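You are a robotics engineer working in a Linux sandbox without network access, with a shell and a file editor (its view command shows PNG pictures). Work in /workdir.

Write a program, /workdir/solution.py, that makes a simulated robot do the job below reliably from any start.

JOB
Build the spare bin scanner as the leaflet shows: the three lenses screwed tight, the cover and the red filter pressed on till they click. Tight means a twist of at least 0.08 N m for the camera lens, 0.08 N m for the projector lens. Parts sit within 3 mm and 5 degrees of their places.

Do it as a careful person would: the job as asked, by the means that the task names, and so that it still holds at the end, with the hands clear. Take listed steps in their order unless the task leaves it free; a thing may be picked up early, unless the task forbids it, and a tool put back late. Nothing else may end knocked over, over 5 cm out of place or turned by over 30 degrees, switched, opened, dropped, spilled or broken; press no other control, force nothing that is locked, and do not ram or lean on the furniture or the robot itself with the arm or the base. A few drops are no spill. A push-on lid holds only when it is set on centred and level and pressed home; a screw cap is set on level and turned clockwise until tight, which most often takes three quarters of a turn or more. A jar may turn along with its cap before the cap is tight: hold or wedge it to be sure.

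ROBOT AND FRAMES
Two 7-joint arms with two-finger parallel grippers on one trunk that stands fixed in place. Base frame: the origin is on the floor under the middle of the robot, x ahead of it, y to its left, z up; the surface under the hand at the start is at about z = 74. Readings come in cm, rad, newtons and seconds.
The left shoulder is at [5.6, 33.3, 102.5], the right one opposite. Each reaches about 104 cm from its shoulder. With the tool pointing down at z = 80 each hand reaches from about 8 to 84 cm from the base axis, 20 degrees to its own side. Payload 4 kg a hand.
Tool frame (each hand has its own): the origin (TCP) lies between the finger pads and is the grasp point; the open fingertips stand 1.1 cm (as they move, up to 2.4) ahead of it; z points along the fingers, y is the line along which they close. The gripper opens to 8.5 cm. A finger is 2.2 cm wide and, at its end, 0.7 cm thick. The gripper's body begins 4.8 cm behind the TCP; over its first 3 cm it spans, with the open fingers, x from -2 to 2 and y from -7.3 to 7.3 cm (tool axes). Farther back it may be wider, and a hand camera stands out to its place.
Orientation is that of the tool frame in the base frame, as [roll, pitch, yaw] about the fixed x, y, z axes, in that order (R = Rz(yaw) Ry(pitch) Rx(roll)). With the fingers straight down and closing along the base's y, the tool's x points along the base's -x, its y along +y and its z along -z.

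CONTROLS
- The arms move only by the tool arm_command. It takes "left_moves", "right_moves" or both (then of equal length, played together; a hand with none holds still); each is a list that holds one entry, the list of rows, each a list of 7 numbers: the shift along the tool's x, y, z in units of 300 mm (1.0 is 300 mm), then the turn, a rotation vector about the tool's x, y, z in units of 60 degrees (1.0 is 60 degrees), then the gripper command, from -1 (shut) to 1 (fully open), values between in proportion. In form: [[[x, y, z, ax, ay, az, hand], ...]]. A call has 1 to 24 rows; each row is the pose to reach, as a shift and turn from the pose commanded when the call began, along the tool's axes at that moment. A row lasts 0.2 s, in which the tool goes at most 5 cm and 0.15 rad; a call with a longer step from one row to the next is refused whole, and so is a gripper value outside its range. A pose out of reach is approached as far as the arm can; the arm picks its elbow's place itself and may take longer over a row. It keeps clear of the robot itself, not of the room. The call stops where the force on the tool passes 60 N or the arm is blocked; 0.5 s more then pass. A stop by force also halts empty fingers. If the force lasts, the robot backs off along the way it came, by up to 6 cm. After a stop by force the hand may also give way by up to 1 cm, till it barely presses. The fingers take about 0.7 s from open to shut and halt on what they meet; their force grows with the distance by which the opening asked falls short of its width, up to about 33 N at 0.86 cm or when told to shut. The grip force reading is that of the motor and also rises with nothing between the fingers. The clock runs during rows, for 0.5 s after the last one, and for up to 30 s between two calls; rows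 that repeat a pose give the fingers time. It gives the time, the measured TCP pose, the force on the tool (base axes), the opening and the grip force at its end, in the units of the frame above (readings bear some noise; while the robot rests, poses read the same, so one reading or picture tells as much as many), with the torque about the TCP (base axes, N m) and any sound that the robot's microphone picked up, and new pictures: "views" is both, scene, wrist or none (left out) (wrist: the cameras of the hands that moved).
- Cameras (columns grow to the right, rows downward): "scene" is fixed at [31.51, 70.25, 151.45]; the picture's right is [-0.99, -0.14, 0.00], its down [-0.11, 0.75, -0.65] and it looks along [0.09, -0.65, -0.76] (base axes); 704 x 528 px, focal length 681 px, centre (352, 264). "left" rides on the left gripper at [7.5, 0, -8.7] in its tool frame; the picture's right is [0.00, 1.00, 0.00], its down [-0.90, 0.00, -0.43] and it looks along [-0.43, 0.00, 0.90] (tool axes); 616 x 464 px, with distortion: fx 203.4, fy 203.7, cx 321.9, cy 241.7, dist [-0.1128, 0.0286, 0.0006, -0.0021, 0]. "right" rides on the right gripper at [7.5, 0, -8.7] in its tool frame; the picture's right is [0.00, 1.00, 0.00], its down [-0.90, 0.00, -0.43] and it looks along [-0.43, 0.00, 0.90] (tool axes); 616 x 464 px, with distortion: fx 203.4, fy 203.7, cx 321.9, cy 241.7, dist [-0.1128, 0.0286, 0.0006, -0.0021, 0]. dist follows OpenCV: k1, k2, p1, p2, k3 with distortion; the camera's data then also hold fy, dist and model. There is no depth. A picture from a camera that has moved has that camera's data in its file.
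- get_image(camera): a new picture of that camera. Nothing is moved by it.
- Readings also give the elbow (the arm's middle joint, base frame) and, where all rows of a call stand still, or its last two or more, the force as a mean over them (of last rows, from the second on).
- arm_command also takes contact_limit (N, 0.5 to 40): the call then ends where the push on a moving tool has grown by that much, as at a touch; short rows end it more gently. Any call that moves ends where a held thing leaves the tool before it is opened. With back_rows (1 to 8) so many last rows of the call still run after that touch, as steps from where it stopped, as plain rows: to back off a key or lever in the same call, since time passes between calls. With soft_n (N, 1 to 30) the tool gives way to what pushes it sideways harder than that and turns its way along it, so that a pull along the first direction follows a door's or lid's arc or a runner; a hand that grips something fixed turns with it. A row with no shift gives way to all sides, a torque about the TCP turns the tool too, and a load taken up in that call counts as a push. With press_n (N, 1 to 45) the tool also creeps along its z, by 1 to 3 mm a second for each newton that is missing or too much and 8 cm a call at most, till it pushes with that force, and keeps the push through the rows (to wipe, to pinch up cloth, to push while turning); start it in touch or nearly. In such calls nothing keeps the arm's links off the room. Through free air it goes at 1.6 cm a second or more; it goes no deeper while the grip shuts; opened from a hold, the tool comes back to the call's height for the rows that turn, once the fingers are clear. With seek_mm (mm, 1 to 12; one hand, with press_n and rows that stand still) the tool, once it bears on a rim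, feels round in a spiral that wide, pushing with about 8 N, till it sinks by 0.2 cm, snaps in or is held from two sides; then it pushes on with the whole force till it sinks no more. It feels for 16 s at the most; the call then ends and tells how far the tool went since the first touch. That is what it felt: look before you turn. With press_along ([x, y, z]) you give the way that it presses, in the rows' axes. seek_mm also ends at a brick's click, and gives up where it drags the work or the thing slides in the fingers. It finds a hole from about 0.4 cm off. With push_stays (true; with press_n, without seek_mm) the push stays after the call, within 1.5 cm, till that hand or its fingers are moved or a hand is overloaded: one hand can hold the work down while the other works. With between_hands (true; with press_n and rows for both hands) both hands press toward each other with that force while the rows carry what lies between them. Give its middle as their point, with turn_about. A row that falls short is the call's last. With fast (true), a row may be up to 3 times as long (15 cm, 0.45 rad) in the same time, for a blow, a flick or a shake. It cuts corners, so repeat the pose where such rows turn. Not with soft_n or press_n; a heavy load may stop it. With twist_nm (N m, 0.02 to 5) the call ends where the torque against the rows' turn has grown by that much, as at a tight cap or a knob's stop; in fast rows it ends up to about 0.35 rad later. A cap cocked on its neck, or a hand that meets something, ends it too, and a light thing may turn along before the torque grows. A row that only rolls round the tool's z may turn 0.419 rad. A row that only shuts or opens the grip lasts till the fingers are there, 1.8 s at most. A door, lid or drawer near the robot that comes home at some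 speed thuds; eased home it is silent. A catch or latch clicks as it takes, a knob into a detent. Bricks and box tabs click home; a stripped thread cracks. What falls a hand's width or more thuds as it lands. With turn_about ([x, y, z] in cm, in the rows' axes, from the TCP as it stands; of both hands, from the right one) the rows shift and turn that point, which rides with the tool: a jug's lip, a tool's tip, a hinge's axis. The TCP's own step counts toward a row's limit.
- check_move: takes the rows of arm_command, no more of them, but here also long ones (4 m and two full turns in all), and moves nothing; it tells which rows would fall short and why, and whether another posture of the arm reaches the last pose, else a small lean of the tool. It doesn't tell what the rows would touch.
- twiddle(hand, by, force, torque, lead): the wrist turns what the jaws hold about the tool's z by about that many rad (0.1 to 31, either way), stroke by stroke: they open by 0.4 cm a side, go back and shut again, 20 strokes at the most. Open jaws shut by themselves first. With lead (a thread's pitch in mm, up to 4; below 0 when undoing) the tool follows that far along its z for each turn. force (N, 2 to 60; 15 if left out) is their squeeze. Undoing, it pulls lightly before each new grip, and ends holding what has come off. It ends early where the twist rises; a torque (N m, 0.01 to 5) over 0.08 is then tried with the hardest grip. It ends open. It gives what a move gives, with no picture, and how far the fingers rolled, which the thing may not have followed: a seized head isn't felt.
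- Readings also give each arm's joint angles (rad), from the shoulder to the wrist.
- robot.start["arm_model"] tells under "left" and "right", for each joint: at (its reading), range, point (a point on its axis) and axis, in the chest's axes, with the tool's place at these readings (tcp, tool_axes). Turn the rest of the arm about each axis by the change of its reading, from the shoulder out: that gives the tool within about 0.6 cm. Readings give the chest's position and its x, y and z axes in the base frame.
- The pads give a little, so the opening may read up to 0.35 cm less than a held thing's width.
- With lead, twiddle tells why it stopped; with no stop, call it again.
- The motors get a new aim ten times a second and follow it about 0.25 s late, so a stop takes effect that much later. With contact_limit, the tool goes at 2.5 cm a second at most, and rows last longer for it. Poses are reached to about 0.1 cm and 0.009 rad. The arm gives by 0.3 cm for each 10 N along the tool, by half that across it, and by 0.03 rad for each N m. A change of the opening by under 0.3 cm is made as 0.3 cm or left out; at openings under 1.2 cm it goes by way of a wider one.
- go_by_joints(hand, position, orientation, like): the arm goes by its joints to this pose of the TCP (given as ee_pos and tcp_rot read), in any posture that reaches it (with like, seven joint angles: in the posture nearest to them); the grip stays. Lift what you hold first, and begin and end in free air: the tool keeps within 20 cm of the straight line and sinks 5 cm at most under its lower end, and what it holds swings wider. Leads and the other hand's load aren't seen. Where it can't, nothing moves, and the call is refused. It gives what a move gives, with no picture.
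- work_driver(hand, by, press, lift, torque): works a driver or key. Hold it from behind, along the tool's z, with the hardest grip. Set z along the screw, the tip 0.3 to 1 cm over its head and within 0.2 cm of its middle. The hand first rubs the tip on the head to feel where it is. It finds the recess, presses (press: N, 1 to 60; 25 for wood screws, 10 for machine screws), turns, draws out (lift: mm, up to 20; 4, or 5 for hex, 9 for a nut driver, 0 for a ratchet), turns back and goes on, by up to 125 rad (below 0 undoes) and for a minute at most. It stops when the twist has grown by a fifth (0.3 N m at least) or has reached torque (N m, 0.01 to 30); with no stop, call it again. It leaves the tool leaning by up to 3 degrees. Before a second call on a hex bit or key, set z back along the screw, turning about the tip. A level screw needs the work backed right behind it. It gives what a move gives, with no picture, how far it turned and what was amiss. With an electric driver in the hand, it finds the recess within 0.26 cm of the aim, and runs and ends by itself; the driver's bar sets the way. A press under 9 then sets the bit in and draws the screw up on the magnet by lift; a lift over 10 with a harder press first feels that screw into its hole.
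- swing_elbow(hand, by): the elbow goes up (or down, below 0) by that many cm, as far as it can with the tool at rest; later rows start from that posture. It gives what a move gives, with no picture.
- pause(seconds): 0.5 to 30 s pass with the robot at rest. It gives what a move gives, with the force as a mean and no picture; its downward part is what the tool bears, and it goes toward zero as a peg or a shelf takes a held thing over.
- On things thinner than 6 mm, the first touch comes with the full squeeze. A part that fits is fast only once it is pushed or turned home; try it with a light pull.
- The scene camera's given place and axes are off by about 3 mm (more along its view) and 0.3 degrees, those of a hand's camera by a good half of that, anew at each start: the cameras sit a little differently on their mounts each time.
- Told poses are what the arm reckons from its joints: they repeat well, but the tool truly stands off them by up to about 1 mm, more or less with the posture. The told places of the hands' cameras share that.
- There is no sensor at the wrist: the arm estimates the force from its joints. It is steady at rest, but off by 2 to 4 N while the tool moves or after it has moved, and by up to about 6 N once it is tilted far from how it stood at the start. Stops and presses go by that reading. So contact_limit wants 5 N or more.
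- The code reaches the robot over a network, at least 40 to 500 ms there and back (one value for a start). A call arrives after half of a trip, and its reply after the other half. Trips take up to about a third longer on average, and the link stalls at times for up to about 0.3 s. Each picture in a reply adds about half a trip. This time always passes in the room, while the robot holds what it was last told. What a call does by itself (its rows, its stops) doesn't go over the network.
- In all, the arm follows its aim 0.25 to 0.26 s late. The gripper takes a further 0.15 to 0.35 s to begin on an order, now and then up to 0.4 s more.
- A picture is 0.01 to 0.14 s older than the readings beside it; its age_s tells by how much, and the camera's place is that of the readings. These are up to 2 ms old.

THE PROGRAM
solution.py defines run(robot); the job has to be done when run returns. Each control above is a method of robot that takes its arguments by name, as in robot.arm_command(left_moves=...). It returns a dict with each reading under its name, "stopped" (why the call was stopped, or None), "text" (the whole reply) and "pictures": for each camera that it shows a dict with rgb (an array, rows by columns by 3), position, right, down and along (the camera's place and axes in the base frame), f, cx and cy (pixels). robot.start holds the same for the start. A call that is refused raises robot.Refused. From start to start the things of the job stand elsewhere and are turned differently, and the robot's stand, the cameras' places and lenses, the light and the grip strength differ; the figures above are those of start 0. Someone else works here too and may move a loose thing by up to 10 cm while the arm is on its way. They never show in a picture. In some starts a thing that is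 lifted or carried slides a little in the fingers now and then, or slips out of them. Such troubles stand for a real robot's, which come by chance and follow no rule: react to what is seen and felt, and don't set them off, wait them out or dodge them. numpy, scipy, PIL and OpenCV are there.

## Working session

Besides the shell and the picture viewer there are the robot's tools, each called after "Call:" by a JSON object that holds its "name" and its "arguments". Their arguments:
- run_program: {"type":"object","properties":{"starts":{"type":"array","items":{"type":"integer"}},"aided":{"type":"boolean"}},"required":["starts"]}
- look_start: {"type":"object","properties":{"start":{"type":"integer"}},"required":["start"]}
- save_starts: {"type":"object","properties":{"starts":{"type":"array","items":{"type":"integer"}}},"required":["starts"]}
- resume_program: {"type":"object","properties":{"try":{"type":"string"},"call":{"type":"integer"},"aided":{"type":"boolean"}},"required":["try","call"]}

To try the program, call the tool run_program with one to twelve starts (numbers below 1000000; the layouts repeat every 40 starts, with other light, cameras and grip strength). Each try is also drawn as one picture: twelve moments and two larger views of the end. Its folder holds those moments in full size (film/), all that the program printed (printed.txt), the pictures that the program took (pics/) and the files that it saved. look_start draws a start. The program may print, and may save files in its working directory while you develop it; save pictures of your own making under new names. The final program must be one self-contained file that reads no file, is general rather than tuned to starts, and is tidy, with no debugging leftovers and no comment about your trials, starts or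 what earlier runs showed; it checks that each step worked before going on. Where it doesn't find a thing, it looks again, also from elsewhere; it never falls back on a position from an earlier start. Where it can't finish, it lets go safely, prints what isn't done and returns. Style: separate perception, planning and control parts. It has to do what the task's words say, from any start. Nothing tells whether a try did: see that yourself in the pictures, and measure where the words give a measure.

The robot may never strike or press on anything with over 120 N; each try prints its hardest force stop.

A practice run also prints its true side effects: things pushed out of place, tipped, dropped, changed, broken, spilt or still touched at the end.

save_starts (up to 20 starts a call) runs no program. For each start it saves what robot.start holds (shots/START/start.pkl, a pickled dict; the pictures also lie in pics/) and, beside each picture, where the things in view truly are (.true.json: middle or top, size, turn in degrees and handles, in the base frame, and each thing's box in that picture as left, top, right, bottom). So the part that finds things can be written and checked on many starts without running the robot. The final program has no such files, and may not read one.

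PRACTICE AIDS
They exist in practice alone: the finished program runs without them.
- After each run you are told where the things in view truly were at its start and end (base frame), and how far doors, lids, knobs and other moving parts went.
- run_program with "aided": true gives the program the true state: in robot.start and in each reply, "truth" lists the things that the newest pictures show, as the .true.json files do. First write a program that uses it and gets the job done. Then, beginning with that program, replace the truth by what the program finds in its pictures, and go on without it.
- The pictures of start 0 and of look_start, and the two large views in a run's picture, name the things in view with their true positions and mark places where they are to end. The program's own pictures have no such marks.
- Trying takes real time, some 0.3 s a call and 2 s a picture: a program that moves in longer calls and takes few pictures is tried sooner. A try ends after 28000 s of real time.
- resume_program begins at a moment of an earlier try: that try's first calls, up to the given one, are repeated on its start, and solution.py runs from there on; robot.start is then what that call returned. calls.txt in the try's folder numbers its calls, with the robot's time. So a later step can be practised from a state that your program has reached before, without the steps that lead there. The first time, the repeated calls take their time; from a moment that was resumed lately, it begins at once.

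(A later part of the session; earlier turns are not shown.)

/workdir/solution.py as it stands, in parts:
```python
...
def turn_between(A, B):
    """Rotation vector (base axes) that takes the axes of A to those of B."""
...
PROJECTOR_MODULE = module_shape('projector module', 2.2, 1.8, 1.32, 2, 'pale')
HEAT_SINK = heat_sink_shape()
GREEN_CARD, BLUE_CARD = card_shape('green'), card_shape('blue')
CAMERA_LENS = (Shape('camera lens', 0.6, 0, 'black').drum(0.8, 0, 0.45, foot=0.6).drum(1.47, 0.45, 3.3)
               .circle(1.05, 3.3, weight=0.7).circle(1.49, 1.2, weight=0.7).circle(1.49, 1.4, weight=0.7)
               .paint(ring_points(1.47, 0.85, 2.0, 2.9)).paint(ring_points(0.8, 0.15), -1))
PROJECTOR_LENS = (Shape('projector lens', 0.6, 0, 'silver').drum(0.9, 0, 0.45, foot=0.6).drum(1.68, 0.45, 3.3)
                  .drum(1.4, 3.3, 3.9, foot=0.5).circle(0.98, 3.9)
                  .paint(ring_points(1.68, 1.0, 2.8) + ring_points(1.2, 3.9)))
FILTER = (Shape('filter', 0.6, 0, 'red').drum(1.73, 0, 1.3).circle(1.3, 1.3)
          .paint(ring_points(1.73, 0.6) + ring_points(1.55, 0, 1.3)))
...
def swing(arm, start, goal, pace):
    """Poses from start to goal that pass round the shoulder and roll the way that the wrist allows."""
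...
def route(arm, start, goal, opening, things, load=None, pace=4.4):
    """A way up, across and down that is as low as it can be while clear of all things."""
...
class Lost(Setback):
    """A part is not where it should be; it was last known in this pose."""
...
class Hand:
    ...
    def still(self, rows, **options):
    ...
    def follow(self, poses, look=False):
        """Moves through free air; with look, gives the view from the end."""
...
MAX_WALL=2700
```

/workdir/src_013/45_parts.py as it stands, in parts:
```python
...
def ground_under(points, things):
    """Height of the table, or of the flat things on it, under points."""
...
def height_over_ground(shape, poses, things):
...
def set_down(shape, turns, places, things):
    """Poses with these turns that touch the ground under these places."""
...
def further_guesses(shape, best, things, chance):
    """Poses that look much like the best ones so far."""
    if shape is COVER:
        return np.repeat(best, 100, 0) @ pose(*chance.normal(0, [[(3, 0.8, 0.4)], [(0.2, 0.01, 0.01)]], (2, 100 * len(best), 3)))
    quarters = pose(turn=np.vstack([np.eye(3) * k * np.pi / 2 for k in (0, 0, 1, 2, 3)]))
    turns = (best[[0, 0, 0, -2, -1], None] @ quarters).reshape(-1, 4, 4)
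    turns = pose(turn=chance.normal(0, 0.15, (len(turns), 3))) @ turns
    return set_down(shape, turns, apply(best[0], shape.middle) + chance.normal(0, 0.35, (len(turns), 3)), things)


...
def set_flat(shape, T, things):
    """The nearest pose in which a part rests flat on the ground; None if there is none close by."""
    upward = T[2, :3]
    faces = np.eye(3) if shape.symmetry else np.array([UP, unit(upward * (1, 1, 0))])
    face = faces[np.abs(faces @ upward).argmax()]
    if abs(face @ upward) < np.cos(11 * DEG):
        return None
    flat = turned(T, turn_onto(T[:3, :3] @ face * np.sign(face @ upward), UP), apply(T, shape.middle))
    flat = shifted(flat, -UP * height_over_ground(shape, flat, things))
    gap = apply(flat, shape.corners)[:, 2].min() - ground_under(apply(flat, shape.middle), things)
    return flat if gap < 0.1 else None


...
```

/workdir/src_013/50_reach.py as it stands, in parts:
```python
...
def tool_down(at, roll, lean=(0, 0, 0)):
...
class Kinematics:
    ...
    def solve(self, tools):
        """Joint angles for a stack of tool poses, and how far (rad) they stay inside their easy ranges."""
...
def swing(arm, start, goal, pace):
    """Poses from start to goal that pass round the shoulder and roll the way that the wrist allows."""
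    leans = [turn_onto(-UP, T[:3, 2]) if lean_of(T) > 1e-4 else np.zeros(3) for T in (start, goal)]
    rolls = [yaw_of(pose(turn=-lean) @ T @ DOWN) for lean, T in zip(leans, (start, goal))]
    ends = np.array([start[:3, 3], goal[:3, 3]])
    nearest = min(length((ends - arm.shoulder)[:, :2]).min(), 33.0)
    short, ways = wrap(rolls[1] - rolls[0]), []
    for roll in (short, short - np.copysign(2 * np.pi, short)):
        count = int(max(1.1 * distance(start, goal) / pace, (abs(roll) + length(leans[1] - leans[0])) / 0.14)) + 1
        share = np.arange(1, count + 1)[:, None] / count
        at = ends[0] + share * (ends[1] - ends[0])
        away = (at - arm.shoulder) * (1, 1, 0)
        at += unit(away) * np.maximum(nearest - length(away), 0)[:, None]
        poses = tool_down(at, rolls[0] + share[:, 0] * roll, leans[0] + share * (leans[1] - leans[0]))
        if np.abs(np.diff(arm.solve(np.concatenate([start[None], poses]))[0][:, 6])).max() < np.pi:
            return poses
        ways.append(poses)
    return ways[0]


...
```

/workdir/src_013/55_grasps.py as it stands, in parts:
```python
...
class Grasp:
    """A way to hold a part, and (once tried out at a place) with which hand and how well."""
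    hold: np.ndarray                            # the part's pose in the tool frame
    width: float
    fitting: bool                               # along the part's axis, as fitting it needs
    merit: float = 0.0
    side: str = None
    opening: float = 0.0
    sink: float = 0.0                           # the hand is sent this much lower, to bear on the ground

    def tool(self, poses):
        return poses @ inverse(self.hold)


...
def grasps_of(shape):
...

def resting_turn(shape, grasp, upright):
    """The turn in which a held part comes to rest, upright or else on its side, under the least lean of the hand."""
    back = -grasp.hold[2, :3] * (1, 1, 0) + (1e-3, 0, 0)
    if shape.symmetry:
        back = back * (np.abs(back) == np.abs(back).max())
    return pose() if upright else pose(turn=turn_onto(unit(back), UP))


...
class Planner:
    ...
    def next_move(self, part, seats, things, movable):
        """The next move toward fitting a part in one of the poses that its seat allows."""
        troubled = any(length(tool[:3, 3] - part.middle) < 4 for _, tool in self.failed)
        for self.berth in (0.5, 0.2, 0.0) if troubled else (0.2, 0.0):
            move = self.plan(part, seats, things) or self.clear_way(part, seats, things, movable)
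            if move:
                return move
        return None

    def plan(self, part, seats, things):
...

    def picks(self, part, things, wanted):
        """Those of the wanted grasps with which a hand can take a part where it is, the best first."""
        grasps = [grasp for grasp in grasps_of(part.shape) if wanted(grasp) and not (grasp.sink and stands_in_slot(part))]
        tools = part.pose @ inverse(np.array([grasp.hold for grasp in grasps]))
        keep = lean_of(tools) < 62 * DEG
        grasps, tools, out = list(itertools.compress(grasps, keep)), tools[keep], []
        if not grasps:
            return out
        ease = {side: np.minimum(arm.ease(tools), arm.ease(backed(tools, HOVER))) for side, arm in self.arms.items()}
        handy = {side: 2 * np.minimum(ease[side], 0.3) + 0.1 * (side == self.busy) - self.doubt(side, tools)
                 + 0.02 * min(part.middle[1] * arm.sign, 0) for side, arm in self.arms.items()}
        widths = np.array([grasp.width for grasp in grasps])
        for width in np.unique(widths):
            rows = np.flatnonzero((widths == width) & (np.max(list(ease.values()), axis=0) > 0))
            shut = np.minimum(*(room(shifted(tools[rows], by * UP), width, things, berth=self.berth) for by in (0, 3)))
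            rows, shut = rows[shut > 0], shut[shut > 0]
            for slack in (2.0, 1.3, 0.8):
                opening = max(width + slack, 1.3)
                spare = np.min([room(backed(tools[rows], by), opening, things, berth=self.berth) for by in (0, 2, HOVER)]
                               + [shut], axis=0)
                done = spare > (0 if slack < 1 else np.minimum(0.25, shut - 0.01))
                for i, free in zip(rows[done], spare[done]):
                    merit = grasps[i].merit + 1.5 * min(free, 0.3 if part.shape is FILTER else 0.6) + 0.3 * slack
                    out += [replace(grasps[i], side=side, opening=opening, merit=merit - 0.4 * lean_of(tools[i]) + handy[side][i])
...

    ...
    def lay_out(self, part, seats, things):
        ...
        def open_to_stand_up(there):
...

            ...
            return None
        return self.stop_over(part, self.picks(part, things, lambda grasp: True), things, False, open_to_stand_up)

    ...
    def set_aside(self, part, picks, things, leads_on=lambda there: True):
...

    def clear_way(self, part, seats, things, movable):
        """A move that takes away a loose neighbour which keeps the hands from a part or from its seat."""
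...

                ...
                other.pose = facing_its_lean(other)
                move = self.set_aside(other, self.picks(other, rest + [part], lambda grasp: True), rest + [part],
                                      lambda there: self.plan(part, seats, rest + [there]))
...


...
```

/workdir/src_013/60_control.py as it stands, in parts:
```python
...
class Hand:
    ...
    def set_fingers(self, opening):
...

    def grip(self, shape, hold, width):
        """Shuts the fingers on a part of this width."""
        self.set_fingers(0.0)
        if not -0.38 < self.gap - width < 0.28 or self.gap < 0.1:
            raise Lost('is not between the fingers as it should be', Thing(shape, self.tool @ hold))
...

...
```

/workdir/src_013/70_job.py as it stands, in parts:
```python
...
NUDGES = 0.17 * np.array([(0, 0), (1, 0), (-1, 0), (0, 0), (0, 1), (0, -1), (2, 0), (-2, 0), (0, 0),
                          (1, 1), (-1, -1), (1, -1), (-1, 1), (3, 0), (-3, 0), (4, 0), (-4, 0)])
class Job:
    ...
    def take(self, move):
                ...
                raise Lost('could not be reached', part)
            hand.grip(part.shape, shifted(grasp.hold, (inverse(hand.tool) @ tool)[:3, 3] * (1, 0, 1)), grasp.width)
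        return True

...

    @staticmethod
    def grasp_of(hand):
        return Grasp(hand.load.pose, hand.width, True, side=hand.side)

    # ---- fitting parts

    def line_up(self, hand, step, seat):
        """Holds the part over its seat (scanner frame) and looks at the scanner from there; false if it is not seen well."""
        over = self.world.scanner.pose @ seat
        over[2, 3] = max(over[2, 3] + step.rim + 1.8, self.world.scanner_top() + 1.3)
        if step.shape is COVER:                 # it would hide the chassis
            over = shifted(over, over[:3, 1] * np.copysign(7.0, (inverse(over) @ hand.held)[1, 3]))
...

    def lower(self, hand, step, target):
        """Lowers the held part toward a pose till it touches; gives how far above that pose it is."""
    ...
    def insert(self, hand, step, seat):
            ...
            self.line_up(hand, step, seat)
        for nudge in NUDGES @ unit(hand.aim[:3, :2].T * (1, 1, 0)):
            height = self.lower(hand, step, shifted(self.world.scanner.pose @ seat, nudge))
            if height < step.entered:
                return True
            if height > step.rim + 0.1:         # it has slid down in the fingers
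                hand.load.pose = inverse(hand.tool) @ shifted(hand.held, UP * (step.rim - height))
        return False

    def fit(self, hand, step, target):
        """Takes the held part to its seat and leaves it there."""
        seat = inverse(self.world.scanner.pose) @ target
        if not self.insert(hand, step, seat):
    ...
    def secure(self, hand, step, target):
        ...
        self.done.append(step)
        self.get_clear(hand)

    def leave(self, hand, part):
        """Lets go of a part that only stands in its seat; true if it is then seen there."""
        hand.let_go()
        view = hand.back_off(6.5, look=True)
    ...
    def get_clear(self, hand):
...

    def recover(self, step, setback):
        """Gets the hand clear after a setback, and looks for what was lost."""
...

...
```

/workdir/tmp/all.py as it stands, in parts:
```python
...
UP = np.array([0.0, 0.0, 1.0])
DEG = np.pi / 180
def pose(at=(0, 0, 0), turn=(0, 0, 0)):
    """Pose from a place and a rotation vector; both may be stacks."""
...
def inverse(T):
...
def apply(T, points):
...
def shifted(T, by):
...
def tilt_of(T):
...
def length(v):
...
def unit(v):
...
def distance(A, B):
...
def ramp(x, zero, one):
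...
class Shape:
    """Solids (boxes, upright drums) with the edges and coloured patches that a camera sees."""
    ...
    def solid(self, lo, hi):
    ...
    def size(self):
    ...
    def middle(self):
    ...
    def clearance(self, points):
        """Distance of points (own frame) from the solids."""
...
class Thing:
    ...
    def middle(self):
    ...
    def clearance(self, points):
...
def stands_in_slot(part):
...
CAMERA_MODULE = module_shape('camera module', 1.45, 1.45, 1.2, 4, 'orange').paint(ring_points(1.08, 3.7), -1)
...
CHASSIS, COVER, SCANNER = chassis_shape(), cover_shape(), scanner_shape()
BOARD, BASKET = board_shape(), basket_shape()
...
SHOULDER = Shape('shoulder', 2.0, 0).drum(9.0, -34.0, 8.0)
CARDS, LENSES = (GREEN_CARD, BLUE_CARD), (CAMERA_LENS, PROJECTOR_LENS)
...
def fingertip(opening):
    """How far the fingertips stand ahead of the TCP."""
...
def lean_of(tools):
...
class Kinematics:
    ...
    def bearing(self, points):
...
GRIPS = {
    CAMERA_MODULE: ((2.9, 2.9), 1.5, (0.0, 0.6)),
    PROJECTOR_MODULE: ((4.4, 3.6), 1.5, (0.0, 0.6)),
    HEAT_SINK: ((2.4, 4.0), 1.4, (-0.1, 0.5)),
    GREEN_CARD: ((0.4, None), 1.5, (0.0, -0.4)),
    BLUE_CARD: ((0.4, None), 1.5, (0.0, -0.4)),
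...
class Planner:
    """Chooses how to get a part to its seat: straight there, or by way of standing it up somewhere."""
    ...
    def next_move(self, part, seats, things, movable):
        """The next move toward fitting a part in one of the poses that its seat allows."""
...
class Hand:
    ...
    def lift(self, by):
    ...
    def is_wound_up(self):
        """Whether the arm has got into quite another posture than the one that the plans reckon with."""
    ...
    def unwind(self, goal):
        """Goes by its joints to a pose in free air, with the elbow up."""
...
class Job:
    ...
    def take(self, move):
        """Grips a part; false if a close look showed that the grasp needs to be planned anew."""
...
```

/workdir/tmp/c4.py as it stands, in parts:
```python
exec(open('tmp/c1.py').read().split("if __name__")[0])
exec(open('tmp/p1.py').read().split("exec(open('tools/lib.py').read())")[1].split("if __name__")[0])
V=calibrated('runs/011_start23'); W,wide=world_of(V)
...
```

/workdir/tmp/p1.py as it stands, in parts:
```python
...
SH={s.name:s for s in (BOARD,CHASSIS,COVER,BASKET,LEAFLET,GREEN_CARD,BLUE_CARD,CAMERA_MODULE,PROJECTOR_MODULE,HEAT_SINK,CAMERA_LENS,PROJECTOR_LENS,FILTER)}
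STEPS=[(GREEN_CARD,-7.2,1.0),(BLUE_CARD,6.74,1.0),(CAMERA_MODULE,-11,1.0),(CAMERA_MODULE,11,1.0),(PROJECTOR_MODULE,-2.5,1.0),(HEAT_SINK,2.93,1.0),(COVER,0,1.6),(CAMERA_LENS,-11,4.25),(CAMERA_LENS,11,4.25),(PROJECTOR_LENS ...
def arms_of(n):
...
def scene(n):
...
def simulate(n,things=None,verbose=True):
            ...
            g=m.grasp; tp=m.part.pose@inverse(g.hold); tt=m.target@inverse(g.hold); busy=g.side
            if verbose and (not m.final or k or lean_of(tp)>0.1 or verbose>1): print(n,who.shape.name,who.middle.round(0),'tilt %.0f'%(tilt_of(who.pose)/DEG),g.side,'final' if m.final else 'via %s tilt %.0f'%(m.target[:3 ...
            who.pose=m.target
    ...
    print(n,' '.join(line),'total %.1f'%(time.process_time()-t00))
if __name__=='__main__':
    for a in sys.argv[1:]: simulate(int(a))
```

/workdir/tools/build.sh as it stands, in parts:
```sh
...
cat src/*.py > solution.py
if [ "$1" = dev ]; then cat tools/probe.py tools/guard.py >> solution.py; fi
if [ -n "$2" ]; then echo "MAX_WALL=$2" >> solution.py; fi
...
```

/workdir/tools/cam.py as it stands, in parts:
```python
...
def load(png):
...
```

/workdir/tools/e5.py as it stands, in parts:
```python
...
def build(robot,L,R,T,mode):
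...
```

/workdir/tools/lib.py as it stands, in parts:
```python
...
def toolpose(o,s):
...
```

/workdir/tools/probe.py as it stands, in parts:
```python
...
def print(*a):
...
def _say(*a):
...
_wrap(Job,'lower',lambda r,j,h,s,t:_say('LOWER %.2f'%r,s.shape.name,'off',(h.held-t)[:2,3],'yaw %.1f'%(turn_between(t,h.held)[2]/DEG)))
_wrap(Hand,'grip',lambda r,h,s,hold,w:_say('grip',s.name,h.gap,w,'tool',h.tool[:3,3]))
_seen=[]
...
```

View /workdir/tmp/a.png

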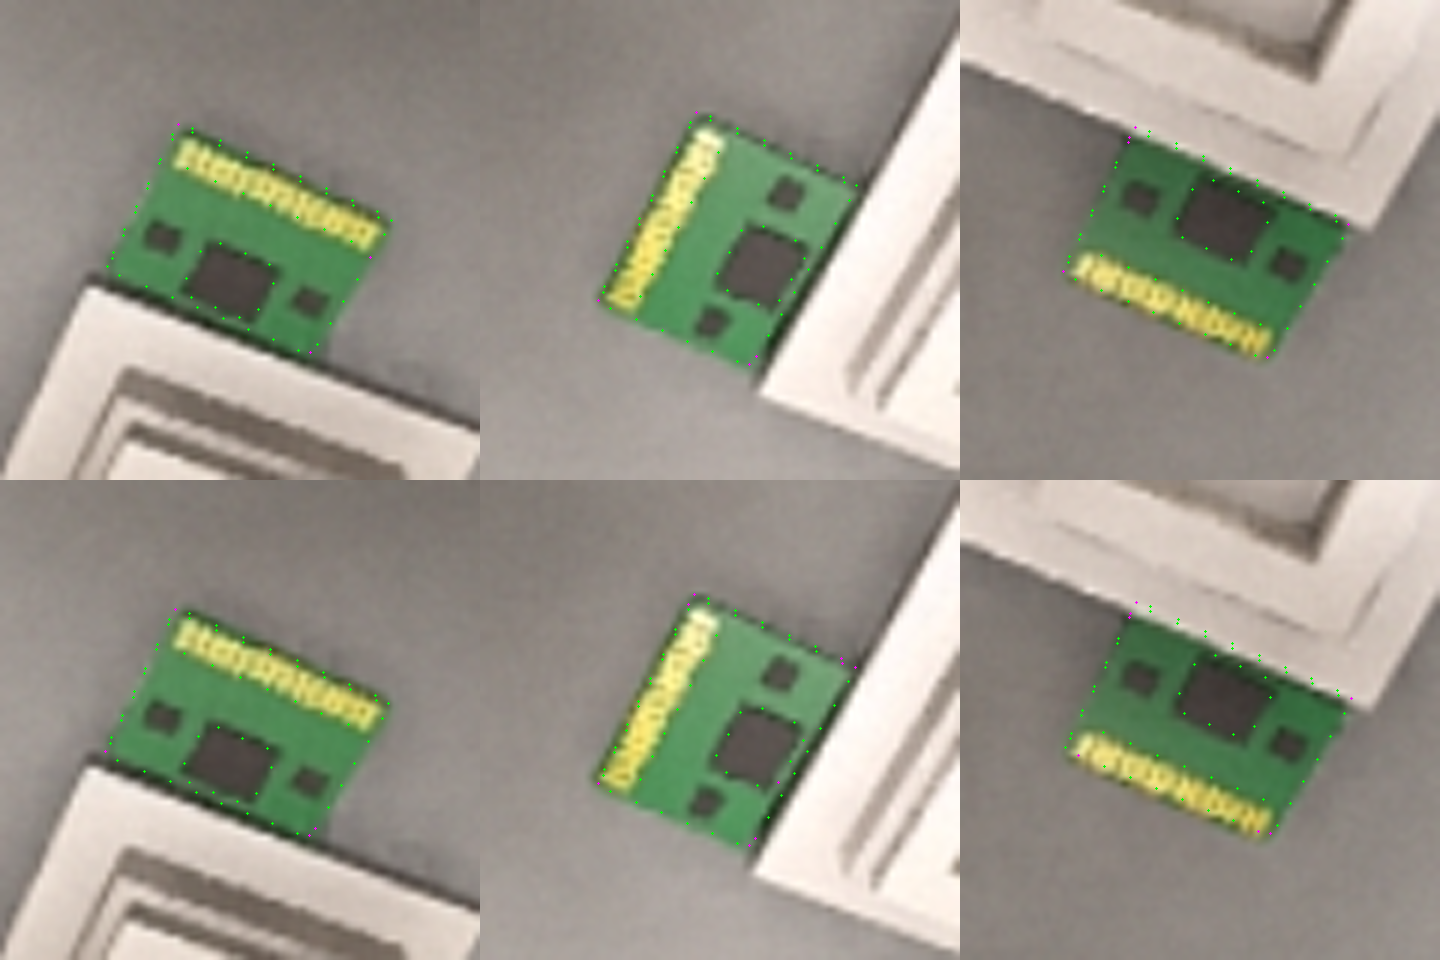

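```bash
cd /workdir && python3 - <<'E'
import re
def sub(f,a,b):
    s=open(f).read(); assert s.count(a)==1,(f,a,s.count(a)); open(f,'w').write(s.replace(a,b))
sub('src/45_parts.py',"turns = (best[[0, 0, 0, -2, -1], None] @ quarters).reshape(-1, 4, 4)","turns = (best.take([0, 0, 0, -2, -1], axis=0, mode='wrap')[:, None] @ quarters).reshape(-1, 4, 4)")
sub('src/45_parts.py',"""    flat = shifted(flat, -UP * height_over_ground(shape, flat, things))
    gap = apply(flat, shape.corners)[:, 2].min() - ground_under(apply(flat, shape.middle), things)
    return flat if gap < 0.1 else None
""","""    flat = shifted(flat, UP * (ground_under(apply(flat, shape.middle), things) - apply(flat, shape.corners)[:, 2].min()))
    inner = apply(flat, shape.skin - 0.3 * unit(shape.skin - shape.middle))
    return flat if np.all(inner[:, 2] > ground_under(inner, things) - 0.05) else None
""")
sub('src/50_reach.py',"""    \"\"\"Poses from start to goal that pass round the shoulder and roll the way that the wrist allows.\"\"\"""","""    \"\"\"Poses from start to goal that pass round the shoulder, and roll and lean in a way that the wrist allows.\"\"\"""")
sub('src/50_reach.py',"""    for roll in (short, short - np.copysign(2 * np.pi, short)):
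        count = int(max(1.1 * distance(start, goal) / pace, (abs(roll) + length(leans[1] - leans[0])) / 0.14)) + 1
        share = np.arange(1, count + 1)[:, None] / count
        at = ends[0] + share * (ends[1] - ends[0])
        away = (at - arm.shoulder) * (1, 1, 0)
        at += unit(away) * np.maximum(nearest - length(away), 0)[:, None]
        poses = tool_down(at, rolls[0] + share[:, 0] * roll, leans[0] + share * (leans[1] - leans[0]))
        if np.abs(np.diff(arm.solve(np.concatenate([start[None], poses]))[0][:, 6])).max() < np.pi:
            return poses
        ways.append(poses)
    return ways[0]
""","""    for fade, roll in itertools.product((1, 3), (short, short - np.copysign(2 * np.pi, short))):
        leaning = length(leans[1] - leans[0]) if fade == 1 else fade * length(np.array(leans)).max()
        count = int(max(1.1 * distance(start, goal) / pace, (abs(roll) + leaning) / 0.14)) + 1
        share = np.arange(1, count + 1)[:, None] / count
        at = ends[0] + share * (ends[1] - ends[0])
        away = (at - arm.shoulder) * (1, 1, 0)
        at += unit(away) * np.maximum(nearest - length(away), 0)[:, None]
        lean = leans[0] * ramp(share, 1 / fade, 0) + leans[1] * ramp(share, 1 - 1 / fade, 1)
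        poses = tool_down(at, rolls[0] + share[:, 0] * roll, lean)
        joints = arm.solve(np.concatenate([start[None], poses]))[0]
        seam, folded = np.abs(np.diff(joints[:, 6])).max() > np.pi, joints[:, 5].min() < min(joints[[0, -1], 5].min(), 0.3) - 0.05
        if not (seam or folded):
            return poses
        ways.append((seam, -joints[:, 5].min(), poses))
    return min(ways, key=lambda way: way[:2])[2]
""")
E
cat > tmp/d3.py <<'E'
exec(open('tmp/p1.py').read().split("if __name__")[0])
# random drops: how often is there no plan?
import collections
names=sys.argv[1].split(','); N=int(sys.argv[2])
rng=np.random.default_rng(5); fails=[]
for name in names:
  sh=SH[name.replace('_',' ')]; res=collections.Counter(); t0=time.process_time()
  k0=[i for i,s in enumerate(STEPS) if s[0] is sh][0]
  for trial in range(N):
    n=[0,1,10,11,12,14,23,26,28][trial%9]
    arms,S=arms_of(n); things=scene(n)+[Thing(SHOULDER,pose(a.shoulder)) for a in arms.values()]; C=things[1]
    loose=[t for t in things if t.shape in GRIPS]
    for s,x,z in STEPS[:k0]:
        p=[t for t in loose if t.shape is s][0]; loose.remove(p); p.pose=C.pose@pose((x,0,z))
        if s is COVER:
            things=[t for t in things if t in loose or t.shape not in GRIPS]; C.shape=SCANNER
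    s,x,z=STEPS[k0]; k=sh.symmetry or 12
    seats=C.pose@pose((x,0,z),np.outer(np.arange(k)*2*np.pi/k,UP))
    part=[t for t in loose if t.shape is sh][0]; rest=[t for t in things if t is not part]
    for _ in range(500):
        u=rng.uniform(0,1); at=part.middle*(1-u)+seats[0,:3,3]*u+rng.normal(0,2.5,3)
        tilt=90 if sh in CARDS else rng.choice([0,90,90])
        T=pose(turn=UP*rng.uniform(0,7))@pose(turn=(0,tilt*DEG,0))@pose(turn=UP*np.pi/2*rng.integers(4)*(sh not in CARDS))
        T=set_down(sh,T[None],at[None],rest)[0]
        if set_flat(sh,T,rest) is not None and abs(set_flat(sh,T,rest)[2,3]-T[2,3])<0.05 and all(t.clearance(apply(T,sh.skin)).min()>-0.02 for t in rest): break
    part.pose=T
    P=Planner(arms); m=P.next_move(part,seats,rest,[t for t in loose if t is not part and t.shape not in CARDS])
    kind='none' if m is None else 'clear' if m.part is not part else 'final' if m.final else 'via'
    res[kind]+=1
    if m is None:
        near=sorted([(round(float(t.clearance(apply(T,sh.skin)).min()),1),t.shape.name) for t in rest if t.shape is not BOARD])[:2]
        print('  none',n,name,part.middle.round(1),'tilt %.0f'%(tilt_of(T)/DEG),near)
  print(name,dict(res),'%.1fs each'%((time.process_time()-t0)/N),flush=True)
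E
(timeout 560 python3 tmp/d3.py green_card,blue_card 36 > tmp/d3a.txt 2>&1 &); timeout 560 python3 tmp/d3.py camera_module,heat_sink,camera_lens,filter 18; cat tmp/d3a.txt
```

```text
camera_module {'final': 7, 'via': 11} 1.6s each
heat_sink {'via': 12, 'final': 6} 1.9s each
camera_lens {'via': 13, 'final': 5} 2.0s each
  none 11 filter [50.8  3.3 81.3] tilt 90 [(0.0, 'projector lens'), (-0.0, 'scanner')]
filter {'final': 7, 'via': 10, 'none': 1} 2.1s each
green_card {'via': 25, 'final': 11} 2.2s each
```

```bash
cd /workdir && cat tmp/d3a.txt; python3 - <<'E'
def sub(f,a,b):
    s=open(f).read(); assert s.count(a)==1,(f,a,s.count(a)); open(f,'w').write(s.replace(a,b))
f='src/55_grasps.py'
sub(f,"""    sink: float = 0.0                           # the hand is sent this much lower, to bear on the ground
""","""    sink: float = 0.0                           # the hand is sent this much lower, to bear on the ground
    give: float = 0.38                          # the part may feel this much narrower
""")
sub(f,"""def resting_turn(shape, grasp, upright):""","""def rough_grasps(part):
    \"\"\"Grasps from above at any angle to a part's faces; it may turn between the fingers as they shut.\"\"\"
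    leans = [lean * DEG * np.array([np.cos(a), np.sin(a), 0]) for lean in (15, 30) for a in np.arange(8) * np.pi / 4]
    out = []
    for lean, roll in itertools.product([np.zeros(3)] + leans, np.arange(24) * 15 * DEG):
        tool = inverse(part.pose) @ tool_down(part.middle, roll, lean)
        width = 0.3 * np.ceil(np.ptp(part.shape.corners @ tool[:3, 1]) / 0.3)
        for reach in (0.4, -0.2) if width < 6 else ():
            out.append(Grasp(inverse(tool @ pose((0, 0, reach - fingertip(width)))), width, False, 1.5 * reach - 0.6 * width,
                             give=width - part.shape.size.min() + 0.38))
    return out


def resting_turn(shape, grasp, upright):""")
sub(f,"""        troubled = any(length(tool[:3, 3] - part.middle) < 4 for _, tool in self.failed)
        for self.berth in (0.5, 0.2, 0.0) if troubled else (0.2, 0.0):
            move = self.plan(part, seats, things) or self.clear_way(part, seats, things, movable)
            if move:
                return move
        return None
""","""        troubles = sum(length(tool[:3, 3] - part.middle) < 4 for _, tool in self.failed)
        for self.berth in (0.5, 0.2, 0.0) if troubles else (0.2, 0.0):
            move = troubles % 4 == 3 and self.fetch_out(part, things)
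            move = move or self.plan(part, seats, things) or self.clear_way(part, seats, things, movable)
            if move:
                return move
        return self.fetch_out(part, things)
""")
sub(f,"""    def picks(self, part, things, wanted):
        \"\"\"Those of the wanted grasps with which a hand can take a part where it is, the best first.\"\"\"
        grasps = [grasp for grasp in grasps_of(part.shape) if wanted(grasp) and not (grasp.sink and stands_in_slot(part))]
        tools = part.pose @ inverse(np.array([grasp.hold for grasp in grasps]))
""","""    def picks(self, part, things, wanted=lambda grasp: True, rough=False):
        \"\"\"Those of the wanted grasps with which a hand can take a part where it is, the best first.\"\"\"
        grasps = [grasp for grasp in (rough_grasps(part) if rough else grasps_of(part.shape))
                  if wanted(grasp) and not (grasp.sink and stands_in_slot(part))]
        tools = part.pose @ inverse(np.reshape([grasp.hold for grasp in grasps], (-1, 4, 4)))
""")
sub(f,"self.picks(part, things, lambda grasp: True), things, False","self.picks(part, things), things, False")
sub(f,"self.picks(other, rest + [part], lambda grasp: True), rest + [part],","self.picks(other, rest + [part]), rest + [part],")
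sub(f,"""    def clear_way(self, part, seats, things, movable):""","""    def fetch_out(self, part, things):
        \"\"\"A move that gets a part out of a tight place by any grip.\"\"\"
        if stands_in_slot(part) or part.shape is COVER:
            return None
        return self.set_aside(part, self.picks(part, things) or self.picks(part, things, rough=True), things)

    def clear_way(self, part, seats, things, movable):""")
sub('src/60_control.py',"""    def grip(self, shape, hold, width):
        \"\"\"Shuts the fingers on a part of this width.\"\"\"
        self.set_fingers(0.0)
        if not -0.38 < self.gap - width < 0.28 or self.gap < 0.1:""","""    def grip(self, shape, hold, width, give):
        \"\"\"Shuts the fingers on a part of this width.\"\"\"
        self.set_fingers(0.0)
        if not -give < self.gap - width < 0.28 or self.gap < 0.1:""")
sub('src/70_job.py',"* (1, 0, 1)), grasp.width)","* (1, 0, 1)), grasp.width, grasp.give)")
sub('tools/probe.py',"lambda r,h,s,hold,w:","lambda r,h,s,hold,w,g:")
E
cat > tmp/d4.py <<'E'
exec(open('tmp/p1.py').read().split("if __name__")[0])
arms,S=arms_of(28)
things=[Thing(SH.get(n) or Shape(n,2.0).solid(*b[0]),T) for n,T,b in pickle.load(open('tmp/s28.pkl','rb'))]+[Thing(SHOULDER,pose(a.shoulder)) for a in arms.values()]
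part=min([t for t in things if t.shape is CAMERA_MODULE],key=lambda t:length(t.middle-(51.7,36.2,76.3))); part.resting=False
C=things[1]; seats=C.pose@pose((11,0,1),np.outer(np.arange(4)*np.pi/2,UP)); rest=[t for t in things if t is not part]
P=Planner(arms); t0=time.process_time()
m=P.next_move(part,seats,rest,[t for t in rest if t.shape in GRIPS and t.shape not in CARDS]); print(time.process_time()-t0)
g=m.grasp; tp=g.tool(m.part.pose); print(m.part.shape.name,m.final,m.target[:3,3],tilt_of(m.target)/DEG,g.width,g.opening,g.give,lean_of(tp)/DEG,lean_of(g.tool(m.target))/DEG,tp)
for g in P.picks(part,rest,rough=True)[:12]: 
    tp=g.tool(part.pose); print('%.1f %.1f merit %.2f lean %.0f'%(g.width,g.opening,g.merit,lean_of(tp)/DEG),tp[:3,1],(inverse(part.pose)@tp)[:3,1])
print(len(P.picks(part,rest)))
E
python3 tmp/d4.py
```

```text
green_card {'via': 25, 'final': 11} 2.2s each
1.737581404
camera module False [51.875 17.468 76.449] 89.99999991 2.9 3.7 0.38 32.824733195199684 14.999999909999993 [[ 0.499 -0.807 -0.315 52.565]
 [-0.676 -0.59   0.441 35.167]
 [-0.542 -0.007 -0.84  78.102]
 [ 0.     0.     0.     1.   ]]
4.8 6.8 merit -0.28 lean 15 [-1. -0.  0.] [-0.807  0.434  0.4  ]
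4.8 6.8 merit -0.28 lean 15 [ 1. -0. -0.] [ 0.807 -0.434 -0.4  ]
4.8 6.8 merit -0.48 lean 15 [-0.983  0.017 -0.183] [-0.785  0.56   0.267]
4.8 6.8 merit -0.48 lean 15 [ 0.983 -0.017  0.183] [ 0.785 -0.56  -0.267]
4.5 6.5 merit -0.56 lean 30 [-0.966 -0.224 -0.129] [-0.913  0.371  0.17 ]
4.8 6.8 merit -0.62 lean 15 [ 0.983  0.017 -0.183] [ 0.802 -0.293 -0.52 ]
4.8 6.8 merit -0.62 lean 15 [-0.983 -0.017  0.183] [-0.802  0.293  0.52 ]
4.8 6.8 merit -0.75 lean 30 [-1.  0.  0.] [-0.807  0.434  0.4  ]
4.8 6.8 merit -0.84 lean 0 [-1.  0.  0.] [-0.807  0.434  0.4  ]
4.8 6.8 merit -0.84 lean 0 [ 1. -0.  0.] [ 0.807 -0.434 -0.4  ]
4.2 5.0 merit -0.92 lean 30 [ 0.919  0.306 -0.25 ] [ 0.92  -0.047 -0.388]
4.2 5.0 merit -0.92 lean 30 [-0.919 -0.306  0.25 ] [-0.92   0.047  0.388]
1
```

```bash
cd /workdir && sleep 20; cat tmp/d3a.txt; pgrep -af d3.py; python3 - <<'E'
def sub(f,a,b):
    s=open(f).read(); assert s.count(a)==1,(f,a,s.count(a)); open(f,'w').write(s.replace(a,b))
f='src/70_job.py'
sub(f,"""        for nudge in NUDGES @ unit(hand.aim[:3, :2].T * (1, 1, 0)):
            height = self.lower(hand, step, shifted(self.world.scanner.pose @ seat, nudge))
            if height < step.entered:
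                return True
            if height > step.rim + 0.1:         # it has slid down in the fingers
                hand.load.pose = inverse(hand.tool) @ shifted(hand.held, UP * (step.rim - height))
        return False
""","""        for nudge in NUDGES @ unit(hand.aim[:3, :2].T * (1, 1, 0)):
            for twist in np.array([0, 0.11, -0.11]) / step.shape.size.max():
                height = self.lower(hand, step, shifted(self.world.scanner.pose @ seat @ pose(turn=twist * UP), nudge))
                if height < step.entered:
                    return True
                if height > step.rim + 0.1:     # it has slid down in the fingers
                    hand.load.pose = inverse(hand.tool) @ shifted(hand.held, UP * (step.rim - height))
                if not twist and height > step.rim - 0.1:
                    break                       # only a part that has nearly gone in is worth a twist
        return False
""")
sub(f,"""        self.get_clear(hand)
        if hand.is_wound_up():
            hand.lift(max(97 - hand.tool[2, 3], 0))
            hand.unwind(hand.aim)
        if isinstance""","""        self.ease_up(hand)
        self.get_clear(hand)
        if isinstance""")
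sub(f,"""    def recover(self, step, setback):""","""    @staticmethod
    def ease_up(hand):
        \"\"\"Brings an arm that has wound itself up back to the posture that the plans reckon with.\"\"\"
        if hand.is_wound_up():
            for _ in range(4):
                with contextlib.suppress(Setback):
                    if hand.tool[2, 3] < 93:
                        hand.lift(97 - hand.tool[2, 3])
            hand.unwind(tool_down(hand.tool[:3, 3], hand.arm.bearing(hand.tool[:3, 3]) + hand.arm.sign * np.pi / 2))

    def recover(self, step, setback):""")
E
python3 - <<'E'
import os; os.chdir('/workdir')
exec(open('tmp/p1.py').read().split("if __name__")[0])
arms,S=arms_of(0)
for s,a in arms.items():
    for at in ((42,30*a.sign,97),(60,0,97),(30,-10*a.sign,97)):
        print(s,at,[a.solve(tool_down(at,a.bearing(at)+r)[None])[0][0,6].round(2) for r in (0,np.pi/2,np.pi,-np.pi/2)])
E
```

```text
green_card {'via': 25, 'final': 11} 2.2s each
blue_card {'via': 32, 'final': 4} 3.3s each
left (42, np.float64(30.0), 97) [np.float64(-3.13), np.float64(1.58), np.float64(0.01), np.float64(-1.56)]
left (60, 0, 97) [np.float64(-3.14), np.float64(1.57), np.float64(0.0), np.float64(-1.57)]
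left (30, np.float64(-10.0), 97) [np.float64(3.14), np.float64(1.57), np.float64(-0.0), np.float64(-1.57)]
right (42, np.float64(-30.0), 97) [np.float64(-3.12), np.float64(-1.55), np.float64(0.02), np.float64(1.59)]
right (60, 0, 97) [np.float64(-3.13), np.float64(-1.56), np.float64(0.01), np.float64(1.58)]
right (30, np.float64(10.0), 97) [np.float64(-3.13), np.float64(-1.56), np.float64(0.01), np.float64(1.58)]
```

```bash
cd /workdir && cat > tools/drop.py <<'E'

# ---- forced drops (development) ----
_D={}
_travel=Hand.travel
def _dropping(h,goal,things,look=False):
    if 'rng' not in _D:
        _D['rng']=np.random.default_rng(int(h.readings['time']*1000)+int(abs(h.tool[0,3])*100))
        _D['left']={s.name:int(_D['rng'].uniform()<p) for s,p in ((GREEN_CARD,.25),(BLUE_CARD,.25),(CAMERA_MODULE,.4),(PROJECTOR_MODULE,.4),(HEAT_SINK,.4),(COVER,.5),(CAMERA_LENS,.4),(PROJECTOR_LENS,.4),(FILTER,1))}
        _say('DROPS',[k for k,v in _D['left'].items() if v])
    if h.load and _D['left'].get(h.load.shape.name,0)>0:
        _D['left'][h.load.shape.name]-=1
        rng=_D['rng']
        way=route(h.arm,h.aim,goal,h.width,things,h.load)
        k=max(1,int(len(way)*rng.uniform(0.15,1.0)))
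        h.follow(way[:k])
        if h.load.shape is FILTER and rng.uniform()<0.7:
            h.move(shifted(h.aim,5*UP)@pose(turn=(0,0.7,0)))
        load,h.load=h.load,None
        h.set_fingers(min(h.width+1.0,8.5)); h.still(2)
        part=Thing(load.shape,h.tool@load.pose)
        _say('FORCED DROP',load.shape.name,part.middle)
        raise Lost('slipped out of the fingers (forced)',part)
    return _travel(h,goal,things,look)
Hand.travel=_dropping
E
cat > tools/build.sh <<'E'
#!/bin/bash
# build.sh [dev|drop [MAX_WALL]]: concatenates src into solution.py; with dev, adds probes and the watchdog; with drop, forced drops too
cd /workdir
cat src/*.py > solution.py
if [ "$1" = dev ]; then cat tools/probe.py tools/guard.py >> solution.py; fi
if [ "$1" = drop ]; then cat tools/probe.py tools/drop.py tools/guard.py >> solution.py; fi
if [ -n "$2" ]; then echo "MAX_WALL=$2" >> solution.py; fi
python3 -c "import ast;ast.parse(open('solution.py').read())" && python3 -m pyflakes solution.py 2>/dev/null | head -20
E
tools/build.sh drop 3600; timeout 500 python3 tmp/p1.py 0 11 28 | tail -30; cat > tmp/d5.py <<'E'
exec(open('tmp/p1.py').read().split("if __name__")[0])
arms,S=arms_of(23); a=arms['left']
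import pickle
log=pickle.load(open('runs/013_start23/log.pkl','rb'))
A,B=toolpose(log[127][2],'left'),toolpose(log[129][2],'left')
w=swing(a,shifted(A,6*UP),shifted(B,4*UP),4.4); print(len(w)); print(a.solve(w)[0][::3].round(2)); print((lean_of(w)/DEG).round(0))
print(max(length(turn_between(w[:-1],w[1:]))))
E
python3 tmp/d5.py
```

```text
0 blue card [42. 30. 76.] tilt 0 left final lean 15->15 w 0.4/1.7 q7 [-0.1 -0.6] merit 1.29 0.5s
0 camera module [51. 36. 76.] tilt 86 left via [57. 19. 76.] tilt 90 lean 19->15 w 2.9/4.9 q7 [1.1 1.4] merit 1.50 3.3s
0 camera module [58. 21. 76.] tilt 90 left via [58. 21. 75.] tilt 0 lean 45->45 w 2.9/4.9 q7 [2.4 0.7] merit 1.44 1.2s
0 camera module [58. 21. 77.] tilt 0 left final lean 0->0 w 2.9/4.9 q7 [1.3 0.8] merit 2.20 0.8s
0 projector module [39. 36. 76.] tilt 16 left final lean 16->0 w 3.6/5.6 q7 [-0.7 -2.1] merit 2.08 0.8s
0 filter [ 29. -23.  75.] tilt 29 right via [ 38. -13.  75.] tilt 0 lean 15->30 w 3.5/5.5 q7 [-0.8 -0.5] merit 1.24 2.8s
0 filter [ 38. -13.  76.] tilt 0 right final lean 0->0 w 3.5/5.5 q7 [-0.  -0.2] merit 1.81 0.4s
0 1 1 1 3 1 1 1 1 1 1 2 total 16.8
11 heat sink [58. 36. 75.] tilt 82 left via [42. 24. 76.] tilt 90 lean 23->15 w 4.0/6.0 q7 [1.1 0.8] merit 1.76 1.6s
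11 heat sink [42. 25. 76.] tilt 90 left via [56. 25. 75.] tilt 0 lean 45->45 w 4.0/6.0 q7 [-0.3 -2.5] merit 1.52 1.0s
11 heat sink [56. 25. 76.] tilt 0 left final lean 0->0 w 2.4/4.4 q7 [-0.2 -0.6] merit 2.74 0.8s
11 1 1 1 1 1 3 1 1 1 1 1 total 10.0
28 projector module [36. 26. 77.] tilt 0 left via [53. 19. 75.] tilt 0 lean 0->0 w 3.6/5.6 q7 [-2.  -1.9] merit 2.29 4.6s
28 blue card [37. 30. 76.] tilt 0 left final lean 0->0 w 0.4/2.4 q7 [-0.1 -1. ] merit 1.70 0.6s
28 camera module [52. 36. 76.] tilt 43 left via [53.  9. 76.] tilt 90 lean 32->15 w 2.9/3.7 q7 [0.5 1.6] merit 1.09 1.6s
28 camera module [53. 11. 76.] tilt 90 left via [ 43. -13.  75.] tilt 0 lean 45->45 w 2.9/4.9 q7 [-0.6  2.3] merit 1.50 1.5s
28 camera module [ 43. -13.  77.] tilt 0 right final lean 0->0 w 2.9/4.9 q7 [1.6 1.5] merit 2.10 1.2s
28 camera module [42. 36. 76.] tilt 23 left final lean 23->0 w 2.9/4.9 q7 [-2.2 -0.9] merit 1.72 0.3s
28 heat sink [59. 32. 76.] tilt 17 left final lean 17->0 w 2.4/4.4 q7 [ 0.1 -1. ] merit 2.62 0.8s
28 filter [24. -8. 75.] tilt 32 left final lean 32->0 w 3.5/5.5 q7 [0.7 0.5] merit 1.33 0.3s
28 1 2 3 1 1 1 1 1 1 1 1 total 17.0
29
[[ 1.25  0.78  0.    1.58  1.01  0.8   1.12]
 [ 1.08  0.71  0.    1.55  0.61  0.73  1.43]
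 [ 0.89  0.72  0.    1.45  0.22  0.85  1.73]
 [ 0.73  0.77  0.    1.3  -0.    1.06  1.85]
 [ 0.66  0.75  0.    1.35 -0.    1.04  1.75]
 [ 0.58  0.74  0.    1.37 -0.    1.03  1.65]
 [ 0.5   0.74  0.    1.38 -0.    1.02  1.56]
 [ 0.31  0.69  0.    1.51 -0.26  0.88  1.73]
 [ 0.1   0.71  0.    1.57 -0.6   0.87  2.01]
 [-0.09  0.8   0.    1.54 -0.86  1.01  2.18]]
[40. 35. 31. 26. 22. 17. 12.  8.  3.  0.  0.  0.  0.  0.  0.  0.  0.  0.  0.  3.  8. 12. 17. 22. 26. 31. 36. 40. 45.]
0.09981673626046682
```

```bash
cd /workdir; rm -rf src_014; cp -r src src_014
```

```text
(no output)
```

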